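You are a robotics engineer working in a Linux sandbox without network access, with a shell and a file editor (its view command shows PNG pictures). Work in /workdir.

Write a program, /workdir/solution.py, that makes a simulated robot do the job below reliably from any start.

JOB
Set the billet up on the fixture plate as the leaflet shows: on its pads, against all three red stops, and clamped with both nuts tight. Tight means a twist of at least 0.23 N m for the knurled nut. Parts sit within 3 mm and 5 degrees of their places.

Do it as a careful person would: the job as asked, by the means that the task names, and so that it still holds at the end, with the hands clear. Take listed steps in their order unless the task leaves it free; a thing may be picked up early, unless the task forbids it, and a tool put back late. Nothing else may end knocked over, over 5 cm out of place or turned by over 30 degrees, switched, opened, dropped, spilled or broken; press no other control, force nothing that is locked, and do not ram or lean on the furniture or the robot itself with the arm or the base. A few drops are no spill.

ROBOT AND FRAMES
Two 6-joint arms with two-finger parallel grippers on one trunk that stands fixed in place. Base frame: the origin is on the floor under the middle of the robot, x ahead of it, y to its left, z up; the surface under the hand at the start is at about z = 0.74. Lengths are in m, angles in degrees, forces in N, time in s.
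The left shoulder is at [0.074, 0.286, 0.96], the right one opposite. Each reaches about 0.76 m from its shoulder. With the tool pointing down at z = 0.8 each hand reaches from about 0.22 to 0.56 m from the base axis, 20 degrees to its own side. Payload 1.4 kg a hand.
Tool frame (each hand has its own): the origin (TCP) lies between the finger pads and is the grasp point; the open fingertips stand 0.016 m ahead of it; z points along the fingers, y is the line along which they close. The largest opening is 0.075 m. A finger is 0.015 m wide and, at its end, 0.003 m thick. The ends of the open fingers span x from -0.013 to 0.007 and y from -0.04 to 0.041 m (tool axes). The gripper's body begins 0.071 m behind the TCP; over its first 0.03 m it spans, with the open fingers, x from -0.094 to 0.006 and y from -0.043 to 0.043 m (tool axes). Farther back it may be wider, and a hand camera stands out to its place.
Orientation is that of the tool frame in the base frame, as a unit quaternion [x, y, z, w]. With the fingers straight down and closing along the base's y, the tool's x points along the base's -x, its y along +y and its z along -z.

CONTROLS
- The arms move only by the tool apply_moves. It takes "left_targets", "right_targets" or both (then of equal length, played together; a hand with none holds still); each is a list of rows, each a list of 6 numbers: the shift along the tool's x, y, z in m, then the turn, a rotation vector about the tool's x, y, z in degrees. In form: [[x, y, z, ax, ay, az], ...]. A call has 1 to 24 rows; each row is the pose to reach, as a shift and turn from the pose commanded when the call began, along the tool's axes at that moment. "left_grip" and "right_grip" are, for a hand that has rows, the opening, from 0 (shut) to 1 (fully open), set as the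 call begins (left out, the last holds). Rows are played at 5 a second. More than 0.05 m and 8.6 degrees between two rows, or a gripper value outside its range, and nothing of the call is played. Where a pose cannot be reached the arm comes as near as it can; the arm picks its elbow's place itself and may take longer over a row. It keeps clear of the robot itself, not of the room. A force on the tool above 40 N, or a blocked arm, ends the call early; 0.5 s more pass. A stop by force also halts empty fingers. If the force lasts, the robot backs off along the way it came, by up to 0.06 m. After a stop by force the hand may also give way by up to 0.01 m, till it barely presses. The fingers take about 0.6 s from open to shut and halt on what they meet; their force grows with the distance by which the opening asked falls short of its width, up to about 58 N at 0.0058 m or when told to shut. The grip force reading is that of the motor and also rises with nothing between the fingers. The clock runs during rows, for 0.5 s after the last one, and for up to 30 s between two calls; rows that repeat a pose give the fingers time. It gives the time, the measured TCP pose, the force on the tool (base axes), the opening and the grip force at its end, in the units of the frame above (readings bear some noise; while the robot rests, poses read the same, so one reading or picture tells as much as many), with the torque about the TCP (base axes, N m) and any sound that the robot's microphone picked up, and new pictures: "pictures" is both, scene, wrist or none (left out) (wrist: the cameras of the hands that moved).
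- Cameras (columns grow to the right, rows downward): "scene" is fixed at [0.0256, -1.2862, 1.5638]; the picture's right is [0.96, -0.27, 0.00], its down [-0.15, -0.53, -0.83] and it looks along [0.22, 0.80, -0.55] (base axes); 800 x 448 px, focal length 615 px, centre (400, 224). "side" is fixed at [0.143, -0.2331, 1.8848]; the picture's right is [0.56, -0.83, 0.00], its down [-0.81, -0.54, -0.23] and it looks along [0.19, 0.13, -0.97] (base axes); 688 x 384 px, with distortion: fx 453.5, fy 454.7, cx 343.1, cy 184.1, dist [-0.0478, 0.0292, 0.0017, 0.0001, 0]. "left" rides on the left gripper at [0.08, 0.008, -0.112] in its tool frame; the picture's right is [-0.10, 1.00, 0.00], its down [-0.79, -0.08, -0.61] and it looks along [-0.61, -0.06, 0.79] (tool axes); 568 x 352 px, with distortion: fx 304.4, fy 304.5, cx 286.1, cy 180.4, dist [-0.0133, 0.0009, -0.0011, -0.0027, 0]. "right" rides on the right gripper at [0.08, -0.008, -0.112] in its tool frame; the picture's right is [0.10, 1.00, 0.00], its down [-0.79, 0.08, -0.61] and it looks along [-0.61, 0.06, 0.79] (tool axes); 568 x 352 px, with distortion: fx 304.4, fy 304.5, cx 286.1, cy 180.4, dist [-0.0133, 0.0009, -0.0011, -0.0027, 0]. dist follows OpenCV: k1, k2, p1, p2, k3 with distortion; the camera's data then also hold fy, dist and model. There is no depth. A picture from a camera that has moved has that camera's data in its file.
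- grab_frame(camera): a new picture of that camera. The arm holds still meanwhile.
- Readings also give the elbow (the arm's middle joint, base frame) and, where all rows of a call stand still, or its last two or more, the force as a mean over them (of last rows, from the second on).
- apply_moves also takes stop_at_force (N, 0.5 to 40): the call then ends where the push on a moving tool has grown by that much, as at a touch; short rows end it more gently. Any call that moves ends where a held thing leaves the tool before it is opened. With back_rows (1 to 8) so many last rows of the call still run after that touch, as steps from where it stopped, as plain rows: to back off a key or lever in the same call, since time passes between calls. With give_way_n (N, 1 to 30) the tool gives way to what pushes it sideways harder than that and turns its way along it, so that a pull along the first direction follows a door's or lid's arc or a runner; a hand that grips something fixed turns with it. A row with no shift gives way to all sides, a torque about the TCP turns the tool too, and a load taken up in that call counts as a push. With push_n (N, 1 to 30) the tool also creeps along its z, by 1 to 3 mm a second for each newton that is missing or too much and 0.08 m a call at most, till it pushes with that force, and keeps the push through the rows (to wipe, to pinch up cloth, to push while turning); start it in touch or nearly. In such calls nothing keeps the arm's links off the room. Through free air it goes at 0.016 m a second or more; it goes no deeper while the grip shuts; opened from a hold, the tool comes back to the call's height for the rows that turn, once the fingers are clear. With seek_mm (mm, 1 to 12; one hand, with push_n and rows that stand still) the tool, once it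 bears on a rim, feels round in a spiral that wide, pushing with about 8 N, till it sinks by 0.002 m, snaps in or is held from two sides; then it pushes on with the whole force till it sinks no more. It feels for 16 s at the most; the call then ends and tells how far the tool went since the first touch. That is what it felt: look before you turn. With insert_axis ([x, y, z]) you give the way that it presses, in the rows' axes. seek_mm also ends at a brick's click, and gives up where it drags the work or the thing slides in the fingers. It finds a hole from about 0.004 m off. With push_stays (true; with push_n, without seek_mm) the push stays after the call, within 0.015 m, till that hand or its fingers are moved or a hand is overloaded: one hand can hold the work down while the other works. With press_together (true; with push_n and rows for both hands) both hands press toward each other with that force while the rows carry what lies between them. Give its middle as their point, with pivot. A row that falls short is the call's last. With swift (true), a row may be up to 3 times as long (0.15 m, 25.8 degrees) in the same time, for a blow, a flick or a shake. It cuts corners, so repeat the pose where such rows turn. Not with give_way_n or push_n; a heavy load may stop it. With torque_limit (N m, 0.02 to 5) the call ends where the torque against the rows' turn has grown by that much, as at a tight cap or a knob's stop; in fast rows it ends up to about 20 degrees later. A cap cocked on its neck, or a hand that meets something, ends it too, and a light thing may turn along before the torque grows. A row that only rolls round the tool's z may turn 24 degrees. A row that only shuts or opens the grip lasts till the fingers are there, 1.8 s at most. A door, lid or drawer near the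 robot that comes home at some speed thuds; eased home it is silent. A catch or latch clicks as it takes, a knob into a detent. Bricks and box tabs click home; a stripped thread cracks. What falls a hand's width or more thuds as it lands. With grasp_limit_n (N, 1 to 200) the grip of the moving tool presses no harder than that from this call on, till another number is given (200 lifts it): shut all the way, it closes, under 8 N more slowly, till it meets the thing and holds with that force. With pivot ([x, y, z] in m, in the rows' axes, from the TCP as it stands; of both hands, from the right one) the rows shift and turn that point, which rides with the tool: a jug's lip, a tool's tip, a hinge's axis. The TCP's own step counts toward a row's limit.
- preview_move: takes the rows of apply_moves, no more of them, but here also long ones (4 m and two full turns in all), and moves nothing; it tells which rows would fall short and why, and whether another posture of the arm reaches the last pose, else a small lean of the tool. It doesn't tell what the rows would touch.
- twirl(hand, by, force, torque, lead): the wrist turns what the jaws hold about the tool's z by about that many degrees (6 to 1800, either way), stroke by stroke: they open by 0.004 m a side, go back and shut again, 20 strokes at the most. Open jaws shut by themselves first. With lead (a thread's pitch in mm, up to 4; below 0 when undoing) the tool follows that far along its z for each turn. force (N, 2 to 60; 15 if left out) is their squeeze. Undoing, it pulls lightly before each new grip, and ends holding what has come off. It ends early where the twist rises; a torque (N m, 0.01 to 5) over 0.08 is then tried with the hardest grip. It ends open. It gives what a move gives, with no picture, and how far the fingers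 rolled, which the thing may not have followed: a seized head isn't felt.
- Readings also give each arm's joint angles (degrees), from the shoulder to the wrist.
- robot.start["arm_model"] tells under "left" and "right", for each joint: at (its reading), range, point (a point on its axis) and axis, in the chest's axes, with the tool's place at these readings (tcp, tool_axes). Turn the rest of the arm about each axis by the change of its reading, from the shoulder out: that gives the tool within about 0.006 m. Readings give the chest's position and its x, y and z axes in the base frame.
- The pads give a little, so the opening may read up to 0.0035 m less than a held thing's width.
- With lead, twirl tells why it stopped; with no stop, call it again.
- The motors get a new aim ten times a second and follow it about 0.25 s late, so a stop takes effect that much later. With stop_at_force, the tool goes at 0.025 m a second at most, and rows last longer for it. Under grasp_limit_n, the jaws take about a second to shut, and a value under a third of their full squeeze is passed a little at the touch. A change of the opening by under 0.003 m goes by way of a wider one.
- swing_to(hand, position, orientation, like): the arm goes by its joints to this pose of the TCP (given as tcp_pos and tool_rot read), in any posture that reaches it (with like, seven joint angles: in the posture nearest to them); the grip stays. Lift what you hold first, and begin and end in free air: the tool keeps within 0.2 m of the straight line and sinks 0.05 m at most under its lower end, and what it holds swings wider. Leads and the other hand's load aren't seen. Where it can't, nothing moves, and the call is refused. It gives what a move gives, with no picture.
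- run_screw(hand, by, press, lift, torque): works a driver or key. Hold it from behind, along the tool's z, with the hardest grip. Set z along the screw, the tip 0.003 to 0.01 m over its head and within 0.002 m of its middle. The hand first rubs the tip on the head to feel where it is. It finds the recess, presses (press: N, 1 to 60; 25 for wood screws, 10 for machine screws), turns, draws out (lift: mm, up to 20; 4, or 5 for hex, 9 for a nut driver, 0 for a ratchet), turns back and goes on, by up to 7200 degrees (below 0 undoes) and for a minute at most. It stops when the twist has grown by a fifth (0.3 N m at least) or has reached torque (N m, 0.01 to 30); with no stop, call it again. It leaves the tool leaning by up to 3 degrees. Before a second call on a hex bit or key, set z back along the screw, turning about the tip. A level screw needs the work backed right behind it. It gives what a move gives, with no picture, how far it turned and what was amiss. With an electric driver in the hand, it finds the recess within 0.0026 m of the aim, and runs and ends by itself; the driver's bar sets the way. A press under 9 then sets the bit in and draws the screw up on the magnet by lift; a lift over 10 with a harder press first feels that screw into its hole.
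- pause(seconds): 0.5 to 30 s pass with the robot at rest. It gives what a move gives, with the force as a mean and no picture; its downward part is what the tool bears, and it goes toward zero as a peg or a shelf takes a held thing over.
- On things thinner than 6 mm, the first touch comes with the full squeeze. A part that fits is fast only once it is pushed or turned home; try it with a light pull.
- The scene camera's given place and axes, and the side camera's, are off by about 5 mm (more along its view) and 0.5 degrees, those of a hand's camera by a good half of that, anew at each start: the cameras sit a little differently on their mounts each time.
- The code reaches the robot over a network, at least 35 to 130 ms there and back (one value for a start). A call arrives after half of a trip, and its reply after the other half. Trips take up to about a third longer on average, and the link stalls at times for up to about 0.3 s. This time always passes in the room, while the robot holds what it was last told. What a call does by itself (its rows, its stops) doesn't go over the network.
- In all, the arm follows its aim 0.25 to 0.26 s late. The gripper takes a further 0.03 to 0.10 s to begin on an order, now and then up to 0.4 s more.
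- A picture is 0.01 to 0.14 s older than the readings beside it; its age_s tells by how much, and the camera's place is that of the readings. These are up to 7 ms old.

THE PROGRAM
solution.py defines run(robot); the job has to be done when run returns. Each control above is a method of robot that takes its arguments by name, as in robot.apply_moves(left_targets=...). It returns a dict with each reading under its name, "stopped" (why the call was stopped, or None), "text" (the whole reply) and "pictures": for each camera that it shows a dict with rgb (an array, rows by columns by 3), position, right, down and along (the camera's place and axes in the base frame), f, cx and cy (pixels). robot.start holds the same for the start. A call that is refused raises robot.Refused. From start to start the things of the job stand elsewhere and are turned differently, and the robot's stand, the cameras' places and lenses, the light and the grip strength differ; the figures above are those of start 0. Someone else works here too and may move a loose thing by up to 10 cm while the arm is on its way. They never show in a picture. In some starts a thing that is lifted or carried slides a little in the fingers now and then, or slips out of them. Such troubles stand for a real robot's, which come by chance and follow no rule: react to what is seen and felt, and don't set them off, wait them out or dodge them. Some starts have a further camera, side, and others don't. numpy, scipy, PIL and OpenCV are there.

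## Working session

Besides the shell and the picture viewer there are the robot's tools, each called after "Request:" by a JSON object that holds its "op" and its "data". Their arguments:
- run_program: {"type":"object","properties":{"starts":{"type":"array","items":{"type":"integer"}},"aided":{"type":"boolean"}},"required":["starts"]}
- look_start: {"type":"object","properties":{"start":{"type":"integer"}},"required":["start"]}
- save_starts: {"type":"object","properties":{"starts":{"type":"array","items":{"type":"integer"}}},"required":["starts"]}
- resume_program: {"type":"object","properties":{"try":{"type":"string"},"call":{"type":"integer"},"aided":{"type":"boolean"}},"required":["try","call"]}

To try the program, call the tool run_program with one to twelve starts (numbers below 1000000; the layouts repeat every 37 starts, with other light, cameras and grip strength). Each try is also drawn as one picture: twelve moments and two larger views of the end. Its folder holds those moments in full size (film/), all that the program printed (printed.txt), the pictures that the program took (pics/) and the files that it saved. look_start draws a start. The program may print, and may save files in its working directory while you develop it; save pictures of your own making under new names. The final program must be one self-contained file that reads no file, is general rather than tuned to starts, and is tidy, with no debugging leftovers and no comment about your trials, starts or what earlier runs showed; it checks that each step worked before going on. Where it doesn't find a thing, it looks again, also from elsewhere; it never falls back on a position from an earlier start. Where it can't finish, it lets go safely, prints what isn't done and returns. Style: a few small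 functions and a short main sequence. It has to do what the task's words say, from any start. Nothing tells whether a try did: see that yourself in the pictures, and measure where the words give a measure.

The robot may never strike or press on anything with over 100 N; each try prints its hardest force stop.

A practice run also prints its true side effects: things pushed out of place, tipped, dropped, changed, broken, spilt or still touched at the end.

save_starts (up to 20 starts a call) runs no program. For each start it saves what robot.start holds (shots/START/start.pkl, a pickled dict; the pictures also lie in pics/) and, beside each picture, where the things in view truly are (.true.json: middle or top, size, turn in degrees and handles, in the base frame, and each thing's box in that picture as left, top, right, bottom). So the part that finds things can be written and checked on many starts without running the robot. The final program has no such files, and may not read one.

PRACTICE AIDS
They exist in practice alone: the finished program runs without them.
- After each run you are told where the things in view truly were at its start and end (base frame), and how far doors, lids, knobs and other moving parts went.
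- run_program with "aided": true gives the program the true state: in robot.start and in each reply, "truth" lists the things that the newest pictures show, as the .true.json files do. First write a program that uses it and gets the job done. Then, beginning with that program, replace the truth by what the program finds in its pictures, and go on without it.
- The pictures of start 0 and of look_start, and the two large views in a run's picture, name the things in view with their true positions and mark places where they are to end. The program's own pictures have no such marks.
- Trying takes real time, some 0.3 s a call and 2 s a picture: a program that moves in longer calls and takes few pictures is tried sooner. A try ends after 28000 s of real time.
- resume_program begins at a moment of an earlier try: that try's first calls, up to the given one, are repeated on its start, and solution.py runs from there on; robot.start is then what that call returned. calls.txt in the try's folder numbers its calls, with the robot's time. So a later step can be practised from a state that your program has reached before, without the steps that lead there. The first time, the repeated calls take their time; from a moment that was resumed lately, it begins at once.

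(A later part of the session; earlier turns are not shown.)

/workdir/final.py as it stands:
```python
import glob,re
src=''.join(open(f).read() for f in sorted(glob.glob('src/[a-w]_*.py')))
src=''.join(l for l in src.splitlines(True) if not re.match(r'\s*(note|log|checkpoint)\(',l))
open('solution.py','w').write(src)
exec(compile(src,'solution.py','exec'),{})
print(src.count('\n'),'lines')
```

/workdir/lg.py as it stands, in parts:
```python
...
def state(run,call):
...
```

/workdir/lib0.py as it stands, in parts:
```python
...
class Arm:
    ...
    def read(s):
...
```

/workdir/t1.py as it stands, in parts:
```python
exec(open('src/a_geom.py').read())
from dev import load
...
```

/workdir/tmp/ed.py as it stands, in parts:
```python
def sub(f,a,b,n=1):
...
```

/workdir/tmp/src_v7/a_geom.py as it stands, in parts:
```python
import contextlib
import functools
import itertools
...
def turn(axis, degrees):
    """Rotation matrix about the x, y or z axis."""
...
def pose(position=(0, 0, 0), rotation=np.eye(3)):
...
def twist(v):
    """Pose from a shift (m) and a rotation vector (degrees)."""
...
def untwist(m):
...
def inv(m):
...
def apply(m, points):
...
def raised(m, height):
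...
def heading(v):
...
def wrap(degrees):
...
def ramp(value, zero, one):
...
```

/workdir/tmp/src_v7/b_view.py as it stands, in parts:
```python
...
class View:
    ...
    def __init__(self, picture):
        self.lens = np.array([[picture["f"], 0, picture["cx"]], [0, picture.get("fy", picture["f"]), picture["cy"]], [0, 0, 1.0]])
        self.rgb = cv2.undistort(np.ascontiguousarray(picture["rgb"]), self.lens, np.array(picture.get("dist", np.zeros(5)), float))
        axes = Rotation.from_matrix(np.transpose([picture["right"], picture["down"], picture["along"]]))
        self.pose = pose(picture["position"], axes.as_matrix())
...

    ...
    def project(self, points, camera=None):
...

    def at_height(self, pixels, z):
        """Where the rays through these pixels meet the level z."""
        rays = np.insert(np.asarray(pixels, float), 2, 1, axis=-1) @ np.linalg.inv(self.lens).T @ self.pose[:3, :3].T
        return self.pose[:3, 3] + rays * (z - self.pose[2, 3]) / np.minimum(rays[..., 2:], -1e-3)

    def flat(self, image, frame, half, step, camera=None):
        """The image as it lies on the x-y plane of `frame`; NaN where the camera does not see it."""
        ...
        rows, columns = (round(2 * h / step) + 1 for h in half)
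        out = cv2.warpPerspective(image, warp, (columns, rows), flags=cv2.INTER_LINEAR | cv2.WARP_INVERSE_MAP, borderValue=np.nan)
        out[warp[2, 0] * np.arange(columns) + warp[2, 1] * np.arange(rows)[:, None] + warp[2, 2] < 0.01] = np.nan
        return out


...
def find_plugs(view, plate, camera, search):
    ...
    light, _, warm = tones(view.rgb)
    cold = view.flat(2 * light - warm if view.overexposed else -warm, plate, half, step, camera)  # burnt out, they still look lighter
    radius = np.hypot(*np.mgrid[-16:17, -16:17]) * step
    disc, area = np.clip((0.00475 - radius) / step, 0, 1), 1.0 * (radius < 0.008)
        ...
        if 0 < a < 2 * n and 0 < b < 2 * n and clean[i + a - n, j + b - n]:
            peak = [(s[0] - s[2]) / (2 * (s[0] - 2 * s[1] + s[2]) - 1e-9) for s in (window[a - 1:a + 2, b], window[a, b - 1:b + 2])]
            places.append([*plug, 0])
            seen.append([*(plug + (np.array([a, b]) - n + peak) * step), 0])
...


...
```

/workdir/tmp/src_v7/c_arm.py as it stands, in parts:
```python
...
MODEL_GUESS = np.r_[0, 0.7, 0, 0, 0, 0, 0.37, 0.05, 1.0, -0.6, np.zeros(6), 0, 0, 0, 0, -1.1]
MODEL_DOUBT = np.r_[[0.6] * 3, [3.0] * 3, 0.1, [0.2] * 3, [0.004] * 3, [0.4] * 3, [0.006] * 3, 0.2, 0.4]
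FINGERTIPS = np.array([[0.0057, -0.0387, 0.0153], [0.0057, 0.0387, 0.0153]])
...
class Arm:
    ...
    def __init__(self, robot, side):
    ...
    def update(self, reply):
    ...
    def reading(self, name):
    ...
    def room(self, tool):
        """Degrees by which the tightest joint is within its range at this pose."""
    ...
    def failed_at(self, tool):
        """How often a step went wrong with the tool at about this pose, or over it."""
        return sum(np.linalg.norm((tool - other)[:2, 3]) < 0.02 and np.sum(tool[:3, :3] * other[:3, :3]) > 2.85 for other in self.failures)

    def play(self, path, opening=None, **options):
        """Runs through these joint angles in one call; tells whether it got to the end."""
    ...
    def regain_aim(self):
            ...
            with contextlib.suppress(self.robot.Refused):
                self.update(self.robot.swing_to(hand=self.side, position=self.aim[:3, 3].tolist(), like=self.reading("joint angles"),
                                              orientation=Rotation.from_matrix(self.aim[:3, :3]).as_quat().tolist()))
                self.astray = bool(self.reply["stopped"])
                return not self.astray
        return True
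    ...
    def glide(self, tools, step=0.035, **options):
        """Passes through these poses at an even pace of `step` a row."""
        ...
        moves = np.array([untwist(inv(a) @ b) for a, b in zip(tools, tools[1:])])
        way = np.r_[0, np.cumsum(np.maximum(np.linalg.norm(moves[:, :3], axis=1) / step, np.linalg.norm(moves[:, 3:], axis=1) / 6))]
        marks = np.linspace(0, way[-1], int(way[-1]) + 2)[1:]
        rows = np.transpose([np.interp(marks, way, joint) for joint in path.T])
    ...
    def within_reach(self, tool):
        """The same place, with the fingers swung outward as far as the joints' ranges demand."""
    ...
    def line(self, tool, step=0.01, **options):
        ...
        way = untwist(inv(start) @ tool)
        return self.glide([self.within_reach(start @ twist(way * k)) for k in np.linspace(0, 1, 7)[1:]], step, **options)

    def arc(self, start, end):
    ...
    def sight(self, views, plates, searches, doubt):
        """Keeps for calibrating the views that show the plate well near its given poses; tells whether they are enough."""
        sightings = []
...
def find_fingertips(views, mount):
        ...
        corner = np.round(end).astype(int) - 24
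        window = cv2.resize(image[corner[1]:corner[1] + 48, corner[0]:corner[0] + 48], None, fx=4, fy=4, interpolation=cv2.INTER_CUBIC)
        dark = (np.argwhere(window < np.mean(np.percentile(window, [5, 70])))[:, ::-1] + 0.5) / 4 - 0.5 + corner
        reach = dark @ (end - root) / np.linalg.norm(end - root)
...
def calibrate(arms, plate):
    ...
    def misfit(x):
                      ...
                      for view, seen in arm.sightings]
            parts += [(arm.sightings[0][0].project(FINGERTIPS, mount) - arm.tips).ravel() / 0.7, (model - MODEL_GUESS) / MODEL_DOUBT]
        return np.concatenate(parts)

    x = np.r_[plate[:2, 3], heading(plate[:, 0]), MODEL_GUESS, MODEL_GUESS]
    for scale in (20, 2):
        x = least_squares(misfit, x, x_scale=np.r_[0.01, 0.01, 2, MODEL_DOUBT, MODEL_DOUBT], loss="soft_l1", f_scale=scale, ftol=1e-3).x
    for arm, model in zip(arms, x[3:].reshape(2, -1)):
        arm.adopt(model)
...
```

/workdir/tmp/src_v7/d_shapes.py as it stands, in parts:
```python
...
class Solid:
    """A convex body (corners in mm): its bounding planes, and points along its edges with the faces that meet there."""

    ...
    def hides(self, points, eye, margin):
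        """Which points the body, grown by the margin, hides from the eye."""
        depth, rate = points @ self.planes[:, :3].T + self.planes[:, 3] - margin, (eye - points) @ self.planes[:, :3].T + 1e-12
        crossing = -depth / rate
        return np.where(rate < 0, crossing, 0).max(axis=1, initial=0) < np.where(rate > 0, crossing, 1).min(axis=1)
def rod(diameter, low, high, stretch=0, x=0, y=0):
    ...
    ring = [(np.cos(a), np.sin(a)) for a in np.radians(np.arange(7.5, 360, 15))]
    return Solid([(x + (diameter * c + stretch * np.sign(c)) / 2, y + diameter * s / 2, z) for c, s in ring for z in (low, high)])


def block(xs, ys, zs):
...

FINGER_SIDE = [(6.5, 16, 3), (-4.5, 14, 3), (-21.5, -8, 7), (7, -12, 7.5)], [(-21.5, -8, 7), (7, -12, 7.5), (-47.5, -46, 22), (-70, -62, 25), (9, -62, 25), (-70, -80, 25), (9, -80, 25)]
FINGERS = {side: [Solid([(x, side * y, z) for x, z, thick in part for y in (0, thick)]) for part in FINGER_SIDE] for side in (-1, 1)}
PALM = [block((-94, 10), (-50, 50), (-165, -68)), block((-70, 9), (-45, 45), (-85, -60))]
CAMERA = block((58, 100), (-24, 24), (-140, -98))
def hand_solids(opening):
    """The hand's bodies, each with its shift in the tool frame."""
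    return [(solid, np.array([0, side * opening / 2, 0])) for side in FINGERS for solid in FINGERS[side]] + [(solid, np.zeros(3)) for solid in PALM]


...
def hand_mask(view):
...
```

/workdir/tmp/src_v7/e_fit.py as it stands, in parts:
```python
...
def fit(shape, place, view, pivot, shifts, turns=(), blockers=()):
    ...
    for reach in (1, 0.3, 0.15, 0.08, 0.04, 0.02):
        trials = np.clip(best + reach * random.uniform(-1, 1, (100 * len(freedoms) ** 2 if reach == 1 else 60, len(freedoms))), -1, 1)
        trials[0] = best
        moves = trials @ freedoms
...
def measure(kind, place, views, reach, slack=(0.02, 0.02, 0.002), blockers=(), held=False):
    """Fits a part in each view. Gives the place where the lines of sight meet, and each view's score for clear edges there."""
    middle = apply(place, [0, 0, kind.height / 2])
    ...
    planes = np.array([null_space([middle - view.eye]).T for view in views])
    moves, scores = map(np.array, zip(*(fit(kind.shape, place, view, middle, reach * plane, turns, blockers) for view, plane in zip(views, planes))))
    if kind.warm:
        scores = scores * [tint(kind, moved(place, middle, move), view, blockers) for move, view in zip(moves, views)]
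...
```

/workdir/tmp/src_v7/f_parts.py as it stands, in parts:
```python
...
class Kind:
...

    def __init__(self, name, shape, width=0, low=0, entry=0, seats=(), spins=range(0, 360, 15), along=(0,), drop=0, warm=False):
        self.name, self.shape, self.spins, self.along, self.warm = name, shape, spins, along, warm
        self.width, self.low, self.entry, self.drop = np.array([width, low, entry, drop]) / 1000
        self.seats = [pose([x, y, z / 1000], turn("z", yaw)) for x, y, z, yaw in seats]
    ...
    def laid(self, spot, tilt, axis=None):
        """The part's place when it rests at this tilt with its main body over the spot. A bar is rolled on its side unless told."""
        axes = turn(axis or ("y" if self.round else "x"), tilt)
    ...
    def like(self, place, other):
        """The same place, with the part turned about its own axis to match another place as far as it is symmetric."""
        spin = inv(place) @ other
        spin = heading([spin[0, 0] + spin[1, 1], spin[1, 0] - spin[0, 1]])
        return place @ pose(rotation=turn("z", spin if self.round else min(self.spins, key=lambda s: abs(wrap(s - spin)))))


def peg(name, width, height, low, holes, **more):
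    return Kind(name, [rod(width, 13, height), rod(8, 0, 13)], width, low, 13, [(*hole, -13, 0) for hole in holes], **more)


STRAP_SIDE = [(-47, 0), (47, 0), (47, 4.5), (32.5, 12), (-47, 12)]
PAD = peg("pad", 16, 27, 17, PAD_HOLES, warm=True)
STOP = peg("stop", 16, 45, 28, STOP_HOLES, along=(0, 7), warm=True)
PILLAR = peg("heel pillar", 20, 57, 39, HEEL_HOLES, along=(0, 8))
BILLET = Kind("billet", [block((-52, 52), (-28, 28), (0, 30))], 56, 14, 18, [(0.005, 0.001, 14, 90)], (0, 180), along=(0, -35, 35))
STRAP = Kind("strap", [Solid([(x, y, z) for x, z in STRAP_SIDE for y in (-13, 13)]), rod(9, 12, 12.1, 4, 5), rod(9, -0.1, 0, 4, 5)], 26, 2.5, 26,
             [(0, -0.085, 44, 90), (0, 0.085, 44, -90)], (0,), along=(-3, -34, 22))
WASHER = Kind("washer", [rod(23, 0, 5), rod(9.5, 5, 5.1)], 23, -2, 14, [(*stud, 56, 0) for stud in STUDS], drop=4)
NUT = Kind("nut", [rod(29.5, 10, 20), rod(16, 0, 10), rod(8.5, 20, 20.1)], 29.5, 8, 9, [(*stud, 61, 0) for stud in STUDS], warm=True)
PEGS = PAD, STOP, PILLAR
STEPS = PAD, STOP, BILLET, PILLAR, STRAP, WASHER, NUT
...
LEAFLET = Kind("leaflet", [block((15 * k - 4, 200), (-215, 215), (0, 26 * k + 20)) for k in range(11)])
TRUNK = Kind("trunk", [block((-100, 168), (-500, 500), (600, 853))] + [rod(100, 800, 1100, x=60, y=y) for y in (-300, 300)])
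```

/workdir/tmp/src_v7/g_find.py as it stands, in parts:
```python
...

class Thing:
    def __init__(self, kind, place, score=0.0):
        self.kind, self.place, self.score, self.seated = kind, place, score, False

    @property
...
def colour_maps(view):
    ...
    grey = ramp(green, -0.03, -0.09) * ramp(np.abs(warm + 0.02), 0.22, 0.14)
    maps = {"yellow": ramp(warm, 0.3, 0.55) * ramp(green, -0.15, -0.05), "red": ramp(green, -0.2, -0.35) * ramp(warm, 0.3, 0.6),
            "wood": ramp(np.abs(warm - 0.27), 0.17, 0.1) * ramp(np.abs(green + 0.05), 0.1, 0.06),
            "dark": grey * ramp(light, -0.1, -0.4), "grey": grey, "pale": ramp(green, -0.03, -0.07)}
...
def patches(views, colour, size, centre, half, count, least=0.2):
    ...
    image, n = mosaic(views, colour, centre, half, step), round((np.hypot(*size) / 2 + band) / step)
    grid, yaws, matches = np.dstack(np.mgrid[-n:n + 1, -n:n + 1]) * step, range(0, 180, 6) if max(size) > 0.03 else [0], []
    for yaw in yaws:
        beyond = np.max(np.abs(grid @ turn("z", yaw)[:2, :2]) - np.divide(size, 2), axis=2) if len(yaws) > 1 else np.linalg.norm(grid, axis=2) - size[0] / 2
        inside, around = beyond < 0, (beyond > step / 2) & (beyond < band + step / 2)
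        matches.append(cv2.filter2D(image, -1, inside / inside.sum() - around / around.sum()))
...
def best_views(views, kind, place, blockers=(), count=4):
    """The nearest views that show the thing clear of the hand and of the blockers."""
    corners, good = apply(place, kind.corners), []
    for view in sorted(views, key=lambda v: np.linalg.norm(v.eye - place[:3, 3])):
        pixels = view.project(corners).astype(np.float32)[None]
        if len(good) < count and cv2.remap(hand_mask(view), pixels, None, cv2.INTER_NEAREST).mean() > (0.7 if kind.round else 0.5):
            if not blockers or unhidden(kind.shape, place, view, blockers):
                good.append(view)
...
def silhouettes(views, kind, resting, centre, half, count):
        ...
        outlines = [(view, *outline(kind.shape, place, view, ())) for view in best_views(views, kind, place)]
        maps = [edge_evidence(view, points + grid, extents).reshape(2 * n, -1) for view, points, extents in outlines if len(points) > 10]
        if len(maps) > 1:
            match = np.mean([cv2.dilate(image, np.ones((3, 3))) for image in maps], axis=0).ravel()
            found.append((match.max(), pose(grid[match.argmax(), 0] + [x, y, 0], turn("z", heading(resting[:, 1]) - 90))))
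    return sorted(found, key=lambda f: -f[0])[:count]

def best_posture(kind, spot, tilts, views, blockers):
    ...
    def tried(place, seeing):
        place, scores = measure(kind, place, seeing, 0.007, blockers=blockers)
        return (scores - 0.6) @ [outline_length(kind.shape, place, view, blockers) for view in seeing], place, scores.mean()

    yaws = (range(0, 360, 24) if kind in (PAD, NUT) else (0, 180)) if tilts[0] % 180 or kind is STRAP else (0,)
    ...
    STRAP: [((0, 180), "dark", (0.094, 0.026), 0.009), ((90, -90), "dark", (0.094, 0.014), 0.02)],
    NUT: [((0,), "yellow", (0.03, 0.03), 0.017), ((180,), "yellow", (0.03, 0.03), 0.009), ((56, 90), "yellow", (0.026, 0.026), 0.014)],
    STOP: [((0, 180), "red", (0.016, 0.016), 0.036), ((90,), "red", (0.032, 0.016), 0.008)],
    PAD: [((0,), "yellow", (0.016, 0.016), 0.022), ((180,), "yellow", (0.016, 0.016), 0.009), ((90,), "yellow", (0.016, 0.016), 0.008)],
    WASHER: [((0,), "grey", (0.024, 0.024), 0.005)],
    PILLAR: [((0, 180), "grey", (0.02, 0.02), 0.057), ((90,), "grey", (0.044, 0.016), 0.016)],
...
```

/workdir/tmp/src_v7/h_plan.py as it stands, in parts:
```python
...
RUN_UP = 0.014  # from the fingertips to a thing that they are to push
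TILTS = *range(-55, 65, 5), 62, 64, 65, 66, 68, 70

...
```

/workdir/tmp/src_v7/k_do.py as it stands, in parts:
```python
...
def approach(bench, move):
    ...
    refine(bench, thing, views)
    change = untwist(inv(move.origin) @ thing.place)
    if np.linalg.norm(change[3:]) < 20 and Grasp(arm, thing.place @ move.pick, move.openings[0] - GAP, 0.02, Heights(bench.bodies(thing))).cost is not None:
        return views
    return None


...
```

```bash
cd /workdir && awk '$1>=416 && $1<=915' runs/048_start3057/notes.txt | cut -c1-200 | head -70
cat > tmp/x.py <<'E'
exec(open('lg.py').read())
for c in (421,428,434,440,446,475,876):
    B=state('048_start3057',c)
    th=max(B.loose(PILLAR),key=lambda t:t.centre[0])
    H=Heights(B.bodies(th)); arm=B.arms[1]
    print(c,np.round(th.centre*1000,1),'leaflet',np.round(B.of(LEAFLET)[0].place[:2,3],3),round(heading(B.of(LEAFLET)[0].place[:,0])))
    for tilt in range(62,74,1):
        row=[]
        for along in (8,):
            best=[]
            for spin in round(heading((th.place[:3, 3] - arm.base) @ th.place[:3, :3])) + np.arange(-45, 46, 3):
                tool=th.place@hold(PILLAR,spin,tilt,0,along)
                best.append((min(arm.room(tool)-3,arm.room(raised(tool,.02))-2), H.clearance(tool,.028)*1000,round(tool[2,2],2)))
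            row.append([(round(a,1),b) for a,b,_ in sorted(best)[-3:]])
        if c in(446,475,876): print('  ',tilt,row)
E
python - < tmp/x.py
```

```text
416 --- checkpoint
421 plugs 36
421 plugs 34
421 refine [1.52 1.5 ] [0.2 0.1 0. ]
421 confirm True [ 0.1 -0.2  0.   0.   0.  -0.7]
421 --- checkpoint
421 plan heel pillar left (68, 0, 8, False) 19.8 28.8 direct
428 approach []
428 refine [1.01 1.58] [-1.8  0.4 -0.1]
428 --- checkpoint
428 plan heel pillar left (66, 0, 8, False) 20.3 28.9 direct
434 approach []
434 refine [1.   1.45] [0.  0.6 0.1]
434 --- checkpoint
434 plan heel pillar left (68, 0, 8, False) 12.1 21.1 direct
440 approach []
440 refine [1.01 1.41] [-1.4 -0.5 -0.3]
440 --- checkpoint
440 plan heel pillar left (66, 0, 8, False) 19.8 28.4 direct
446 approach []
446 refine [0.96 1.52] [0.4 0.7 0. ]
446 --- checkpoint
446 plan heel pillar right (0, 0, 0, False) 0.1 0.5 direct
454 approach [(1.2, array([ 0.4, -0.6,  0.5])), (1.1, array([ 0.4, -0.6,  0.5]))]
454 refine [1.36 1.07] [-0.   0.   0.4]
457 refine [1.33 1.07 1.09] [-0.1  0.   0.2]
460 gripped 0.0189 [ 0.3 -0.2  1.5]
465 plugs 20
465 line up [ 0.3  0.3 -0.1] [1.33 1.4  1.1  0.61 0.45] [-0.7  0.  -0.4]
467 insert 0 0 [0 0] [0.2 0.3 0.1] [2. 0. 2.]
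469 --- checkpoint
475 plugs 20
475 plugs 40
475 refine [1.33 0.96] [ 0.5  0.1 -0. ]
475 confirm True [ 0.5  0.1 -0.   0.   0.   0. ]
475 --- checkpoint
475 TROUBLE the heel pillar could not be gripped
475 --- checkpoint
486 search 3 [(0.5, array([0.759, 0.082, 0.768]), 1.0)]
497 search 7 [(0.5, array([0.759, 0.082, 0.768]), 1.0)]
559 search all [(0.61, array([ 0.59 , -0.219,  0.75 ]), 0.0)]
559 TROUBLE the heel pillar could not be gripped
559 --- checkpoint
567 search 3 [(0.47, array([ 0.573, -0.118,  0.775]), 0.0)]
580 search 7 [(0.51, array([0.522, 0.017, 0.781]), 1.0)]
642 search all [(0.47, array([ 0.4  , -0.367,  0.762]), 0.0)]
642 plan heel pillar right (45, 0, 0, False) 4.7 8.8 direct
647 approach []
647 refine [0.98 0.17] [-1.  -2.4 -0.4]
647 refine [0.97 0.17] [-0.6 -2.4 -0.4]
647 TROUBLE the heel pillar is no longer where it was
647 --- checkpoint
655 search 3 [(0.43, array([ 0.481, -0.247,  0.775]), 0.0)]
665 search 7 [(0.43, array([ 0.481, -0.247,  0.775]), 0.0)]
727 search all [(0.44, array([ 0.512, -0.048,  0.775]), 0.0)]
727 plan heel pillar right (-95, 90, 0, False) 6.1 17.3 [[0.39, -0.23, 0.75], [0.0, 1.0, 0.0]]
733 approach []
733 refine [0.76] [ 2.2 -2.2  0. ]
733 --- checkpoint
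733 TROUBLE the heel pillar could not be gripped
733 --- checkpoint
745 search 3 [(0.91, array([ 0.512, -0.203,  0.793]), 1.0)]
745 plan heel pillar right (25, 0, 0, False) 2.7 4.2 direct
750 approach []
750 refine [0.55 0.26] [2.4 5.  0.2]
750 refine [0.62 0.  ] [6.7 5.7 0.2]
750 TROUBLE the heel pillar is no longer where it was
750 --- checkpoint
759 search 3 [(0.56, array([0.525, 0.016, 0.781]), 1.0)]
772 search 7 [(0.41, array([0.525, 0.016, 0.78 ]), 1.0)]
421 [761.5  82.1 768.5] leaflet [ 0.83 -0.1 ] -6
428 [759.7  82.5 768.4] leaflet [ 0.83 -0.1 ] -6
434 [759.7  83.2 768.5] leaflet [ 0.83 -0.1 ] -6
440 [758.3  82.6 768.2] leaflet [ 0.83 -0.1 ] -6
446 [758.7  83.4 768.2] leaflet [ 0.83 -0.1 ] -6
   62 [[(-3.5, 0.0), (-3.4, 0.0), (-3.0, 0.0)]]
   63 [[(0.5, 0.0), (0.6, 0.0), (0.9, 0.0)]]
   64 [[(3.7, 0.0), (3.8, 0.0), (4.0, 0.0)]]
   65 [[(6.4, 0.0), (6.5, 0.0), (6.7, 0.0)]]
   66 [[(8.8, 0.0), (8.8, 0.0), (9.0, 0.0)]]
   67 [[(10.8, 0.0), (10.9, 0.0), (11.1, 0.0)]]
   68 [[(12.7, 0.0), (12.8, 0.0), (13.0, 0.0)]]
   69 [[(14.4, 0.0), (14.4, 0.0), (14.6, 0.0)]]
   70 [[(15.9, 0.0), (16.0, 0.0), (16.2, 0.0)]]
   71 [[(17.3, 0.0), (17.4, 0.0), (17.5, 0.0)]]
   72 [[(18.6, 0.0), (18.6, 0.0), (18.8, 0.0)]]
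   73 [[(19.7, 0.0), (19.8, 0.0), (19.9, 0.0)]]Traceback (most recent call last):
  File "<stdin>", line 4, in <module>
ValueError: max() iterable argument is empty
```

```bash
cd /workdir && cat > tmp/x.py <<'E'
exec(open('lg.py').read())
B=state('048_start3057',446)
th=max(B.loose(PILLAR),key=lambda t:t.centre[0])
H=Heights(B.bodies(th)); arm=B.arms[1]
for t in B.things: print(t.kind.name,np.round(t.centre*1000),t.seated)
s0=round(heading((th.place[:3, 3] - arm.base) @ th.place[:3, :3]))
for tilt in (64,66,68,70):
  for spin in s0+np.arange(-30,31,6):
    tool=th.place@hold(PILLAR,spin,tilt,0,8)
    P=apply(tool,BODY_SKIN); i,j=H.cells(P).T; d=P[:,2]-H.maps[i,j,0]; k=d.argmin()
    Q=apply(tool,hand_points(.028)); i,j=H.cells(Q).T; e=Q[:,2]-H.maps[i,j,0]; m=e.argmin()
    print(tilt,spin-s0,'room',round(arm.room(tool),1),'body',round(d[k]*1000,1),np.round(P[k]*1000),'finger',round(e[m]*1000,1),np.round(Q[m]*1000))
E
python - < tmp/x.py
```

```text
trunk [  0.   0. 550.] False
plate [ 518. -103.  800.] False
leaflet [ 830. -101.  880.] False
billet [ 523. -102.  794.] True
strap [ 413. -383.  746.] False
strap [ 519. -443.  746.] False
nut [ 527. -284.  750.] False
nut [ 512. -361.  750.] False
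stop [ 558. -143.  774.] True
stop [518. -43. 774.] True
stop [558. -83. 774.] True
washer [ 642. -292.  761.] False
washer [ 660. -239.  761.] False
heel pillar [ 385. -106.  768.] False
heel pillar [759.  83. 768.] False
rack [540. 187. 750.] False
washer stand [ 654. -265.  743.] False
pad [498. -63. 766.] True
pad [ 518. -143.  766.] True
pad [538. -63. 766.] True
64 -30 room -139.5 body 12.6 [644. 171. 753.] finger 46.7 [770.  92. 787.]
64 -24 room -66.6 body 11.0 [607. 183. 771.] finger 46.7 [769.  93. 787.]
64 -18 room -9.7 body 6.4 [605. 161. 766.] finger 46.7 [768.  94. 787.]
64 -12 room 1.8 body 1.8 [606. 140. 762.] finger 46.7 [767.  95. 787.]
64 -6 room 5.9 body -2.8 [610. 120. 757.] finger 46.7 [765.  96. 787.]
64 0 room 7.0 body -2.8 [610. 116. 757.] finger 46.7 [764.  96. 787.]
64 6 room 5.7 body -2.8 [612. 124. 757.] finger 46.7 [763.  97. 787.]
64 12 room 1.4 body -2.8 [610. 120. 757.] finger 46.7 [761.  97. 787.]
64 18 room -11.7 body 12.6 [617.  57. 753.] finger 46.7 [760.  97. 787.]
64 24 room -70.5 body 1.5 [593.  39. 766.] finger 46.7 [758.  97. 787.]
64 30 room -144.5 body 1.5 [595.  33. 766.] finger 46.7 [757.  97. 787.]
66 -30 room -103.9 body 7.7 [645. 170. 748.] finger 46.7 [770.  92. 787.]
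66 -24 room -30.7 body 4.7 [608. 183. 765.] finger 46.7 [769.  93. 787.]
66 -18 room 1.1 body 0.5 [606. 161. 760.] finger 46.7 [768.  94. 787.]
66 -12 room 7.8 body -3.8 [607. 140. 756.] finger 46.7 [767.  95. 787.]
66 -6 room 11.1 body -8.1 [611. 120. 752.] finger 46.7 [766.  96. 787.]
66 0 room 12.0 body -8.1 [612. 116. 752.] finger 46.7 [764.  96. 787.]
66 6 room 11.0 body -3.8 [604. 126. 756.] finger 46.7 [763.  97. 787.]
66 12 room 7.6 body -8.1 [611. 120. 752.] finger 46.7 [762.  97. 787.]
66 18 room 0.5 body 7.7 [619.  57. 748.] finger 46.7 [760.  97. 787.]
66 24 room -34.5 body -4.5 [594.  39. 760.] finger 46.7 [759.  97. 787.]
66 30 room -108.8 body -4.5 [596.  34. 760.] finger 46.7 [757.  97. 787.]
68 -30 room -71.3 body 2.7 [646. 169. 743.] finger 46.7 [770.  92. 787.]
68 -24 room -4.7 body -1.6 [609. 182. 758.] finger 46.7 [769.  93. 787.]
68 -18 room 6.8 body -5.5 [607. 160. 755.] finger 46.7 [768.  94. 787.]
68 -12 room 12.3 body -9.4 [609. 139. 751.] finger 46.7 [767.  95. 787.]
68 -6 room 15.1 body -13.4 [613. 119. 747.] finger 46.7 [766.  96. 787.]
68 0 room 16.0 body -9.4 [604. 118. 751.] finger 46.7 [765.  96. 787.]
68 6 room 15.0 body -9.4 [603. 114. 751.] finger 46.7 [763.  97. 787.]
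68 12 room 12.1 body -13.4 [613. 120. 747.] finger 46.7 [762.  97. 787.]
68 18 room 6.4 body 2.7 [620.  57. 743.] finger 46.7 [760.  97. 787.]
68 24 room -5.9 body -10.5 [595.  39. 755.] finger 46.7 [759.  97. 787.]
68 30 room -76.1 body -10.5 [595.  46. 755.] finger 46.7 [757.  97. 787.]
70 -30 room -41.8 body -2.2 [648. 167. 738.] finger 46.7 [770.  91. 787.]
70 -24 room 2.3 body -7.8 [610. 181. 752.] finger 46.7 [769.  93. 787.]
70 -18 room 11.0 body -11.4 [608. 159. 749.] finger 46.7 [768.  94. 787.]
70 -12 room 15.8 body -15.0 [610. 138. 745.] finger 46.7 [767.  95. 787.]
70 -6 room 18.4 body -15.0 [605. 123. 745.] finger 46.7 [766.  95. 787.]
70 0 room 19.2 body -15.0 [605. 118. 745.] finger 46.7 [765.  96. 787.]
70 6 room 18.3 body -15.0 [605. 113. 745.] finger 46.7 [763.  97. 787.]
70 12 room 15.6 body -15.0 [605. 121. 745.] finger 46.7 [762.  97. 787.]
70 18 room 10.6 body -2.2 [622.  57. 738.] finger 46.7 [761.  97. 787.]
70 24 room 1.6 body -16.4 [596.  39. 749.] finger 46.7 [759.  98. 787.]
70 30 room -46.5 body -16.4 [596.  46. 749.] finger 46.7 [758.  97. 787.]
```

```bash
cd /workdir && python -c "import black" ; python -c "import pyflakes"; which ruff black pyflakes pylint flake8; python --version; nproc; python final.py; awk '{n=length($0); if(n>120)a++; if(n>130)b++; if(n>140)c++; if(n>150)d++} END{print a,b,c,d}' solution.py; grep -c "^def \|^    def \|^class " solution.py; df -h /workdir | tail -1
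```

```text
Python 3.13.15
2
1567 lines
94 55 22 10
157
/dev/vda        252G   11G   72G  13% /Traceback (most recent call last):
  File "<string>", line 1, in <module>
    import black
ModuleNotFoundError: No module named 'black'
Traceback (most recent call last):
  File "<string>", line 1, in <module>
    import pyflakes
ModuleNotFoundError: No module named 'pyflakes'
which: no ruff in (/usr/local/sbin:/usr/local/bin:/usr/sbin:/usr/bin:/sbin:/bin)
which: no black in (/usr/local/sbin:/usr/local/bin:/usr/sbin:/usr/bin:/sbin:/bin)
which: no pyflakes in (/usr/local/sbin:/usr/local/bin:/usr/sbin:/usr/bin:/sbin:/bin)
which: no pylint in (/usr/local/sbin:/usr/local/bin:/usr/sbin:/usr/bin:/sbin:/bin)
which: no flake8 in (/usr/local/sbin:/usr/local/bin:/usr/sbin:/usr/bin:/sbin:/bin)
```

```bash
cd /workdir && cat tmp/ed.py && cat > tmp/x.py <<'E'
exec(open('tmp/ed.py').read())
sub('h_plan.py',"+ np.arange(-45, 46, 3)","+ np.arange(-45, 46, 1.5)")
sub('k_do.py','''    change = untwist(inv(move.origin) @ thing.place)
    if np.linalg.norm(change[3:]) < 20 and Grasp(arm, thing.place @ move.pick, move.openings[0] - GAP, 0.02, Heights(bench.bodies(thing))).cost is not None:
        return views
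    return None
''','''    shift, angle = np.linalg.norm(untwist(inv(move.origin) @ thing.place).reshape(2, 3), axis=1)
    grasp = Grasp(arm, thing.place @ move.pick, move.openings[0] - GAP, 0.02, Heights(bench.bodies(thing)))
    return views if angle < 20 and grasp.cost is not None or shift < 0.002 and angle < 1 else None
''')
E
python - < tmp/x.py
cat > tmp/x.py <<'E'
exec(open('lg.py').read())
for c in (421,428,434,440,446):
    B=state('048_start3057',c)
    th=max(B.loose(PILLAR),key=lambda t:t.centre[0])
    t0=time.time(); P=pickups(B,th); print(c,round(time.time()-t0,1),[(w[0].side[0],w[1:4],round(g.cost,1),round(g.arm.room(g.tool),1),g.opening) for w,g in P.items()])
E
python - < tmp/x.py
```

```text
def sub(f,a,b,n=1):
    f='src/'+f; s=open(f).read(); assert s.count(a)>=1,(f,a); open(f,'w').write(s.replace(a,b) if n==0 else s.replace(a,b,n))
421 0.7 [('l', (68, 0, 8), 12.3, 4.6, 0.036000000000000004)]
428 0.6 [('l', (66, 0, 8), 20.3, 3.1, 0.036000000000000004)]
434 0.6 [('l', (68, 0, 8), 11.6, 7.1, 0.036000000000000004)]
440 0.6 [('l', (66, 0, 8), 12.4, 3.0, 0.036000000000000004)]
446 0.6 []
```

```bash
cd /workdir && cat > tmp/y.py <<'E'
exec(open('tmp/ed.py').read())
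sub('h_plan.py',"TILTS = *range(-55, 65, 5), 62, 64, 65, 66, 68, 70","TILTS = *range(-55, 65, 5), *range(62, 71)")
E
python - < tmp/y.py; python - < tmp/x.py; grep -n "TILTS" src/*.py | cut -c1-150
```

```text
421 0.6 [('l', (67, 0, 8), 20.4, 3.7, 0.036000000000000004), ('l', (68, 0, 8), 12.3, 4.6, 0.036000000000000004)]
428 0.5 [('l', (66, 0, 8), 20.3, 3.1, 0.036000000000000004), ('l', (67, 0, 8), 12.2, 4.2, 0.036000000000000004)]
434 0.5 [('l', (67, 0, 8), 12.1, 4.5, 0.036000000000000004), ('l', (68, 0, 8), 11.6, 7.1, 0.036000000000000004)]
440 0.7 [('l', (66, 0, 8), 12.4, 3.0, 0.036000000000000004), ('l', (67, 0, 8), 11.7, 5.9, 0.036000000000000004)]
446 0.7 [('l', (67, 0, 8), 11.7, 5.7, 0.036000000000000004)]
src/h_plan.py:11:TILTS = *range(-55, 65, 5), *range(62, 71)
src/h_plan.py:82:    tilts = TILTS if up[2] > 0.9 else range(-180, 180, 5)
src/h_plan.py:205:        tools = [pose(point - RUN_UP * ahead - axes @ TIP_CORNERS.mean(axis=0), axes) for axes in itertools.starmap(pointing, iterto
```

```bash
cd /workdir && cp -r src tmp/src_v8 && python final.py && cp solution.py tmp/sol_base.py && for f in src/[a-w]_*.py; do awk -v f=$f 'length($0)>120 && $0 !~ /^ *(note|log|checkpoint)\(/ {print substr(f,5,1) FNR}' $f; done | tr '\n' ' '
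```

```text
1566 lines
b29 b30 b61 b87 b102 c80 c100 c120 c138 c179 c199 c217 c222 d34 d42 d49 d50 d57 e53 e78 e82 f13 f23 f31 f35 f42 f43 f46 f55 g31 g52 g54 g71 g84 g87 g95 g109 g111 h36 h48 h74 h103 h107 h109 h119 h120 h149 h151 h154 h172 h175 h176 h195 h203 h205 h208 h209 h211 i26 i55 i56 i61 i62 i74 i75 i77 i79 i80 i83 i92 i121 j7 j15 j17 j19 j26 j39 j40 j42 j81 j83 j129 k7 k16 k30 k37 k79 k85 k86 k142 k158 k216 k248 
```

```bash
cd /workdir && cat > tmp/y.py <<'E'
exec(open('tmp/ed.py').read())
sub('a_geom.py','import contextlib\n','''"""Sets the billet up on the fixture plate: pads, stops, billet, heel pillars, straps, washers, nuts.

The hand cameras find the plate and the parts, and the plate's plugs serve to calibrate both arms. Each part is looked
at again before it is gripped, lined up over its seat by sight, and checked there before the next one is fetched.
"""

import contextlib
''')
f='b_view.py'
sub(f,'''        self.lens = np.array([[picture["f"], 0, picture["cx"]], [0, picture.get("fy", picture["f"]), picture["cy"]], [0, 0, 1.0]])
        self.rgb = cv2.undistort(np.ascontiguousarray(picture["rgb"]), self.lens, np.array(picture.get("dist", np.zeros(5)), float))
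''','''        fx, fy, dist = picture["f"], picture.get("fy", picture["f"]), np.array(picture.get("dist", np.zeros(5)), float)
        self.lens = np.array([[fx, 0, picture["cx"]], [0, fy, picture["cy"]], [0, 0, 1.0]])
        self.rgb = cv2.undistort(np.ascontiguousarray(picture["rgb"]), self.lens, dist)
''')
sub(f,'''        out = cv2.warpPerspective(image, warp, (columns, rows), flags=cv2.INTER_LINEAR | cv2.WARP_INVERSE_MAP, borderValue=np.nan)
''','''        flags = cv2.INTER_LINEAR | cv2.WARP_INVERSE_MAP
        out = cv2.warpPerspective(image, warp, (columns, rows), flags=flags, borderValue=np.nan)
''')
sub(f,'''    cold = view.flat(2 * light - warm if view.overexposed else -warm, plate, half, step, camera)  # burnt out, they still look lighter
''','''    cold = 2 * light - warm if view.overexposed else -warm  # burnt out, they still look lighter than the plate
    cold = view.flat(cold, plate, half, step, camera)
''')
sub(f,'''            peak = [(s[0] - s[2]) / (2 * (s[0] - 2 * s[1] + s[2]) - 1e-9) for s in (window[a - 1:a + 2, b], window[a, b - 1:b + 2])]
''','''            cuts = window[a - 1:a + 2, b], window[a, b - 1:b + 2]
            peak = [(s[0] - s[2]) / (2 * (s[0] - 2 * s[1] + s[2]) - 1e-9) for s in cuts]
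''')
sub(f,'''    def at_height(self, pixels, z):
        """Where the rays through these pixels meet the level z."""
        rays = np.insert(np.asarray(pixels, float), 2, 1, axis=-1) @ np.linalg.inv(self.lens).T @ self.pose[:3, :3].T
        return self.pose[:3, 3] + rays * (z - self.pose[2, 3]) / np.minimum(rays[..., 2:], -1e-3)

''','')
f='c_arm.py'
sub(f,'''        return sum(np.linalg.norm((tool - other)[:2, 3]) < 0.02 and np.sum(tool[:3, :3] * other[:3, :3]) > 2.85 for other in self.failures)
''','''        return sum(np.linalg.norm((tool - other)[:2, 3]) < 0.02 and np.sum(tool[:3, :3] * other[:3, :3]) > 2.85
                   for other in self.failures)
''')
sub(f,'''                self.update(self.robot.swing_to(hand=self.side, position=self.aim[:3, 3].tolist(), like=self.reading("joint angles"),
                                              orientation=Rotation.from_matrix(self.aim[:3, :3]).as_quat().tolist()))
''','''                self.update(self.robot.swing_to(hand=self.side, position=self.aim[:3, 3].tolist(),
                                                orientation=Rotation.from_matrix(self.aim[:3, :3]).as_quat().tolist(),
                                                like=self.reading("joint angles")))
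''')
sub(f,'''        way = np.r_[0, np.cumsum(np.maximum(np.linalg.norm(moves[:, :3], axis=1) / step, np.linalg.norm(moves[:, 3:], axis=1) / 6))]
''','''        shifts, angles = np.linalg.norm(moves[:, :3], axis=1), np.linalg.norm(moves[:, 3:], axis=1)
        way = np.r_[0, np.cumsum(np.maximum(shifts / step, angles / 6))]
''')
sub(f,'''        return self.glide([self.within_reach(start @ twist(way * k)) for k in np.linspace(0, 1, 7)[1:]], step, **options)
''','''        tools = [self.within_reach(start @ twist(way * k)) for k in np.linspace(0, 1, 7)[1:]]
        return self.glide(tools, step, **options)
''')
sub(f,'''"""Keeps for calibrating the views that show the plate well near its given poses; tells whether they are enough."""''','''"""Keeps the views that show the plate well near its given poses; tells whether they are enough to calibrate."""''')
sub(f,'''        window = cv2.resize(image[corner[1]:corner[1] + 48, corner[0]:corner[0] + 48], None, fx=4, fy=4, interpolation=cv2.INTER_CUBIC)
''','''        window = image[corner[1]:corner[1] + 48, corner[0]:corner[0] + 48]
        window = cv2.resize(window, None, fx=4, fy=4, interpolation=cv2.INTER_CUBIC)
''')
sub(f,'''            parts += [(arm.sightings[0][0].project(FINGERTIPS, mount) - arm.tips).ravel() / 0.7, (model - MODEL_GUESS) / MODEL_DOUBT]
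''','''            parts += [(arm.sightings[0][0].project(FINGERTIPS, mount) - arm.tips).ravel() / 0.7,
                      (model - MODEL_GUESS) / MODEL_DOUBT]
''')
sub(f,'''    for scale in (20, 2):
        x = least_squares(misfit, x, x_scale=np.r_[0.01, 0.01, 2, MODEL_DOUBT, MODEL_DOUBT], loss="soft_l1", f_scale=scale, ftol=1e-3).x
''','''    doubt = np.r_[0.01, 0.01, 2, MODEL_DOUBT, MODEL_DOUBT]
    for scale in (20, 2):
        x = least_squares(misfit, x, x_scale=doubt, loss="soft_l1", f_scale=scale, ftol=1e-3).x
''')
f='d_shapes.py'
sub(f,'''"""A convex body (corners in mm): its bounding planes, and points along its edges with the faces that meet there."""''','''"""A convex body (corners in mm): its bounding planes, and points along its edges with the faces meeting there."""''')
sub(f,'''        depth, rate = points @ self.planes[:, :3].T + self.planes[:, 3] - margin, (eye - points) @ self.planes[:, :3].T + 1e-12
''','''        depth = points @ self.planes[:, :3].T + self.planes[:, 3] - margin
        rate = (eye - points) @ self.planes[:, :3].T + 1e-12
''')
sub(f,'''    return Solid([(x + (diameter * c + stretch * np.sign(c)) / 2, y + diameter * s / 2, z) for c, s in ring for z in (low, high)])
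''','''    return Solid([(x + (diameter * c + stretch * np.sign(c)) / 2, y + diameter * s / 2, z)
                  for c, s in ring for z in (low, high)])
''')
sub(f,'''FINGER_SIDE = [(6.5, 16, 3), (-4.5, 14, 3), (-21.5, -8, 7), (7, -12, 7.5)], [(-21.5, -8, 7), (7, -12, 7.5), (-47.5, -46, 22), (-70, -62, 25), (9, -62, 25), (-70, -80, 25), (9, -80, 25)]
FINGERS = {side: [Solid([(x, side * y, z) for x, z, thick in part for y in (0, thick)]) for part in FINGER_SIDE] for side in (-1, 1)}
''','''FINGER_SIDE = (  # x, z and thickness at the corners of a finger's end and of its root
    [(6.5, 16, 3), (-4.5, 14, 3), (-21.5, -8, 7), (7, -12, 7.5)],
    [(-21.5, -8, 7), (7, -12, 7.5), (-47.5, -46, 22), (-70, -62, 25), (9, -62, 25), (-70, -80, 25), (9, -80, 25)])
FINGERS = {side: [Solid([(x, side * y, z) for x, z, thick in part for y in (0, thick)]) for part in FINGER_SIDE]
           for side in (-1, 1)}
''')
sub(f,'''    return [(solid, np.array([0, side * opening / 2, 0])) for side in FINGERS for solid in FINGERS[side]] + [(solid, np.zeros(3)) for solid in PALM]
''','''    fingers = [(solid, np.array([0, side * opening / 2, 0])) for side in FINGERS for solid in FINGERS[side]]
    return fingers + [(solid, np.zeros(3)) for solid in PALM]
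''')
f='e_fit.py'
sub(f,'''        trials = np.clip(best + reach * random.uniform(-1, 1, (100 * len(freedoms) ** 2 if reach == 1 else 60, len(freedoms))), -1, 1)
''','''        count = 100 * len(freedoms) ** 2 if reach == 1 else 60
        trials = np.clip(best + reach * random.uniform(-1, 1, (count, len(freedoms))), -1, 1)
''')
sub(f,'''"""Fits a part in each view. Gives the place where the lines of sight meet, and each view's score for clear edges there."""''','''"""Fits a part in each view. Gives the place where the lines of sight meet, and how clearly each view shows it."""''')
sub(f,'''    moves, scores = map(np.array, zip(*(fit(kind.shape, place, view, middle, reach * plane, turns, blockers) for view, plane in zip(views, planes))))
''','''    fits = [fit(kind.shape, place, view, middle, reach * plane, turns, blockers) for view, plane in zip(views, planes)]
    moves, scores = map(np.array, zip(*fits))
''')
f='f_parts.py'
sub(f,'''    def __init__(self, name, shape, width=0, low=0, entry=0, seats=(), spins=range(0, 360, 15), along=(0,), drop=0, warm=False):
''','''    def __init__(self, name, shape, width=0, low=0, entry=0, seats=(), spins=range(0, 360, 15), along=(0,), drop=0,
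                 warm=False):
''')
sub(f,'''"""The part's place when it rests at this tilt with its main body over the spot. A bar is rolled on its side unless told."""''','''"""The part's place when it rests at this tilt with its main body over the spot. A bar rolls unless told."""''')
sub(f,'''"""The same place, with the part turned about its own axis to match another place as far as it is symmetric."""''','''"""The same place, with the part turned about its own axis toward another place as far as it is symmetric."""''')
sub(f,'''        return place @ pose(rotation=turn("z", spin if self.round else min(self.spins, key=lambda s: abs(wrap(s - spin)))))
''','''        nearest = min(self.spins, key=lambda s: abs(wrap(s - spin)))
        return place @ pose(rotation=turn("z", spin if self.round else nearest))
''')
sub(f,'''    return Kind(name, [rod(width, 13, height), rod(8, 0, 13)], width, low, 13, [(*hole, -13, 0) for hole in holes], **more)
''','''    shape = [rod(width, 13, height), rod(8, 0, 13)]
    return Kind(name, shape, width, low, 13, [(*hole, -13, 0) for hole in holes], **more)
''')
sub(f,'''STRAP_SIDE = [(-47, 0), (47, 0), (47, 4.5), (32.5, 12), (-47, 12)]
''','''STRAP_BAR = Solid([(x, y, z) for x, z in [(-47, 0), (47, 0), (47, 4.5), (32.5, 12), (-47, 12)] for y in (-13, 13)])
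''')
sub(f,'''BILLET = Kind("billet", [block((-52, 52), (-28, 28), (0, 30))], 56, 14, 18, [(0.005, 0.001, 14, 90)], (0, 180), along=(0, -35, 35))
STRAP = Kind("strap", [Solid([(x, y, z) for x, z in STRAP_SIDE for y in (-13, 13)]), rod(9, 12, 12.1, 4, 5), rod(9, -0.1, 0, 4, 5)], 26, 2.5, 26,
''','''BILLET = Kind("billet", [block((-52, 52), (-28, 28), (0, 30))], 56, 14, 18,
              [(0.005, 0.001, 14, 90)], (0, 180), along=(0, -35, 35))
STRAP = Kind("strap", [STRAP_BAR, rod(9, 12, 12.1, 4, 5), rod(9, -0.1, 0, 4, 5)], 26, 2.5, 26,
''')
sub(f,'''rod(8.5, 20, 20.1)], 29.5, 8, 9, [(*stud''','''rod(8.5, 20, 20.1)], 29.5, 8, 9,
           [(*stud''')
sub(f,'''TRUNK = Kind("trunk", [block((-100, 168), (-500, 500), (600, 853))] + [rod''','''TRUNK = Kind("trunk", [block((-100, 168), (-500, 500), (600, 853))]
             + [rod''')
f='g_find.py'
sub(f,'''    maps = {"yellow": ramp(warm, 0.3, 0.55) * ramp(green, -0.15, -0.05), "red"''','''    maps = {"yellow": ramp(warm, 0.3, 0.55) * ramp(green, -0.15, -0.05),
            "red"''')
sub(f,'''    grid, yaws, matches = np.dstack(np.mgrid[-n:n + 1, -n:n + 1]) * step, range(0, 180, 6) if max(size) > 0.03 else [0], []
    for yaw in yaws:
        beyond = np.max(np.abs(grid @ turn("z", yaw)[:2, :2]) - np.divide(size, 2), axis=2) if len(yaws) > 1 else np.linalg.norm(grid, axis=2) - size[0] / 2
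''','''    grid, oblong = np.dstack(np.mgrid[-n:n + 1, -n:n + 1]) * step, max(size) > 0.03
    yaws, matches = range(0, 180, 6) if oblong else [0], []
    for yaw in yaws:
        if oblong:
            beyond = np.max(np.abs(grid @ turn("z", yaw)[:2, :2]) - np.divide(size, 2), axis=2)
        else:
            beyond = np.linalg.norm(grid, axis=2) - size[0] / 2
''')
sub(f,'''        if len(good) < count and cv2.remap(hand_mask(view), pixels, None, cv2.INTER_NEAREST).mean() > (0.7 if kind.round else 0.5):
''','''        if len(good) < count and cv2.remap(hand_mask(view), pixels, None, cv2.INTER_NEAREST).mean() > least:
''')
sub(f,"corners, good = apply(place, kind.corners), []","corners, least, good = apply(place, kind.corners), 0.7 if kind.round else 0.5, []")
sub(f,'''        maps = [edge_evidence(view, points + grid, extents).reshape(2 * n, -1) for view, points, extents in outlines if len(points) > 10]
''','''        maps = [edge_evidence(view, points + grid, extents).reshape(2 * n, -1)
                for view, points, extents in outlines if len(points) > 10]
''')
sub(f,'''            found.append((match.max(), pose(grid[match.argmax(), 0] + [x, y, 0], turn("z", heading(resting[:, 1]) - 90))))
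''','''            spot = pose(grid[match.argmax(), 0] + [x, y, 0], turn("z", heading(resting[:, 1]) - 90))
            found.append((match.max(), spot))
''')
sub(f,'''        return (scores - 0.6) @ [outline_length(kind.shape, place, view, blockers) for view in seeing], place, scores.mean()
''','''        lengths = [outline_length(kind.shape, place, view, blockers) for view in seeing]
        return (scores - 0.6) @ lengths, place, scores.mean()
''')
sub(f,'''((180,), "yellow", (0.03, 0.03), 0.009), ((56''','''((180,), "yellow", (0.03, 0.03), 0.009),
          ((56''')
sub(f,'''((180,), "yellow", (0.016, 0.016), 0.009), ((90''','''((180,), "yellow", (0.016, 0.016), 0.009),
          ((90''')
sub(f,'''class Thing:
''','''class Thing:
    """A thing of some kind at a place; the score tells how surely it was seen there."""

''')
E
python - < tmp/y.py; grep -n "at_height" src/*.py dev.py lg.py tmp/uv.py | head
```

```text
(no output)
```

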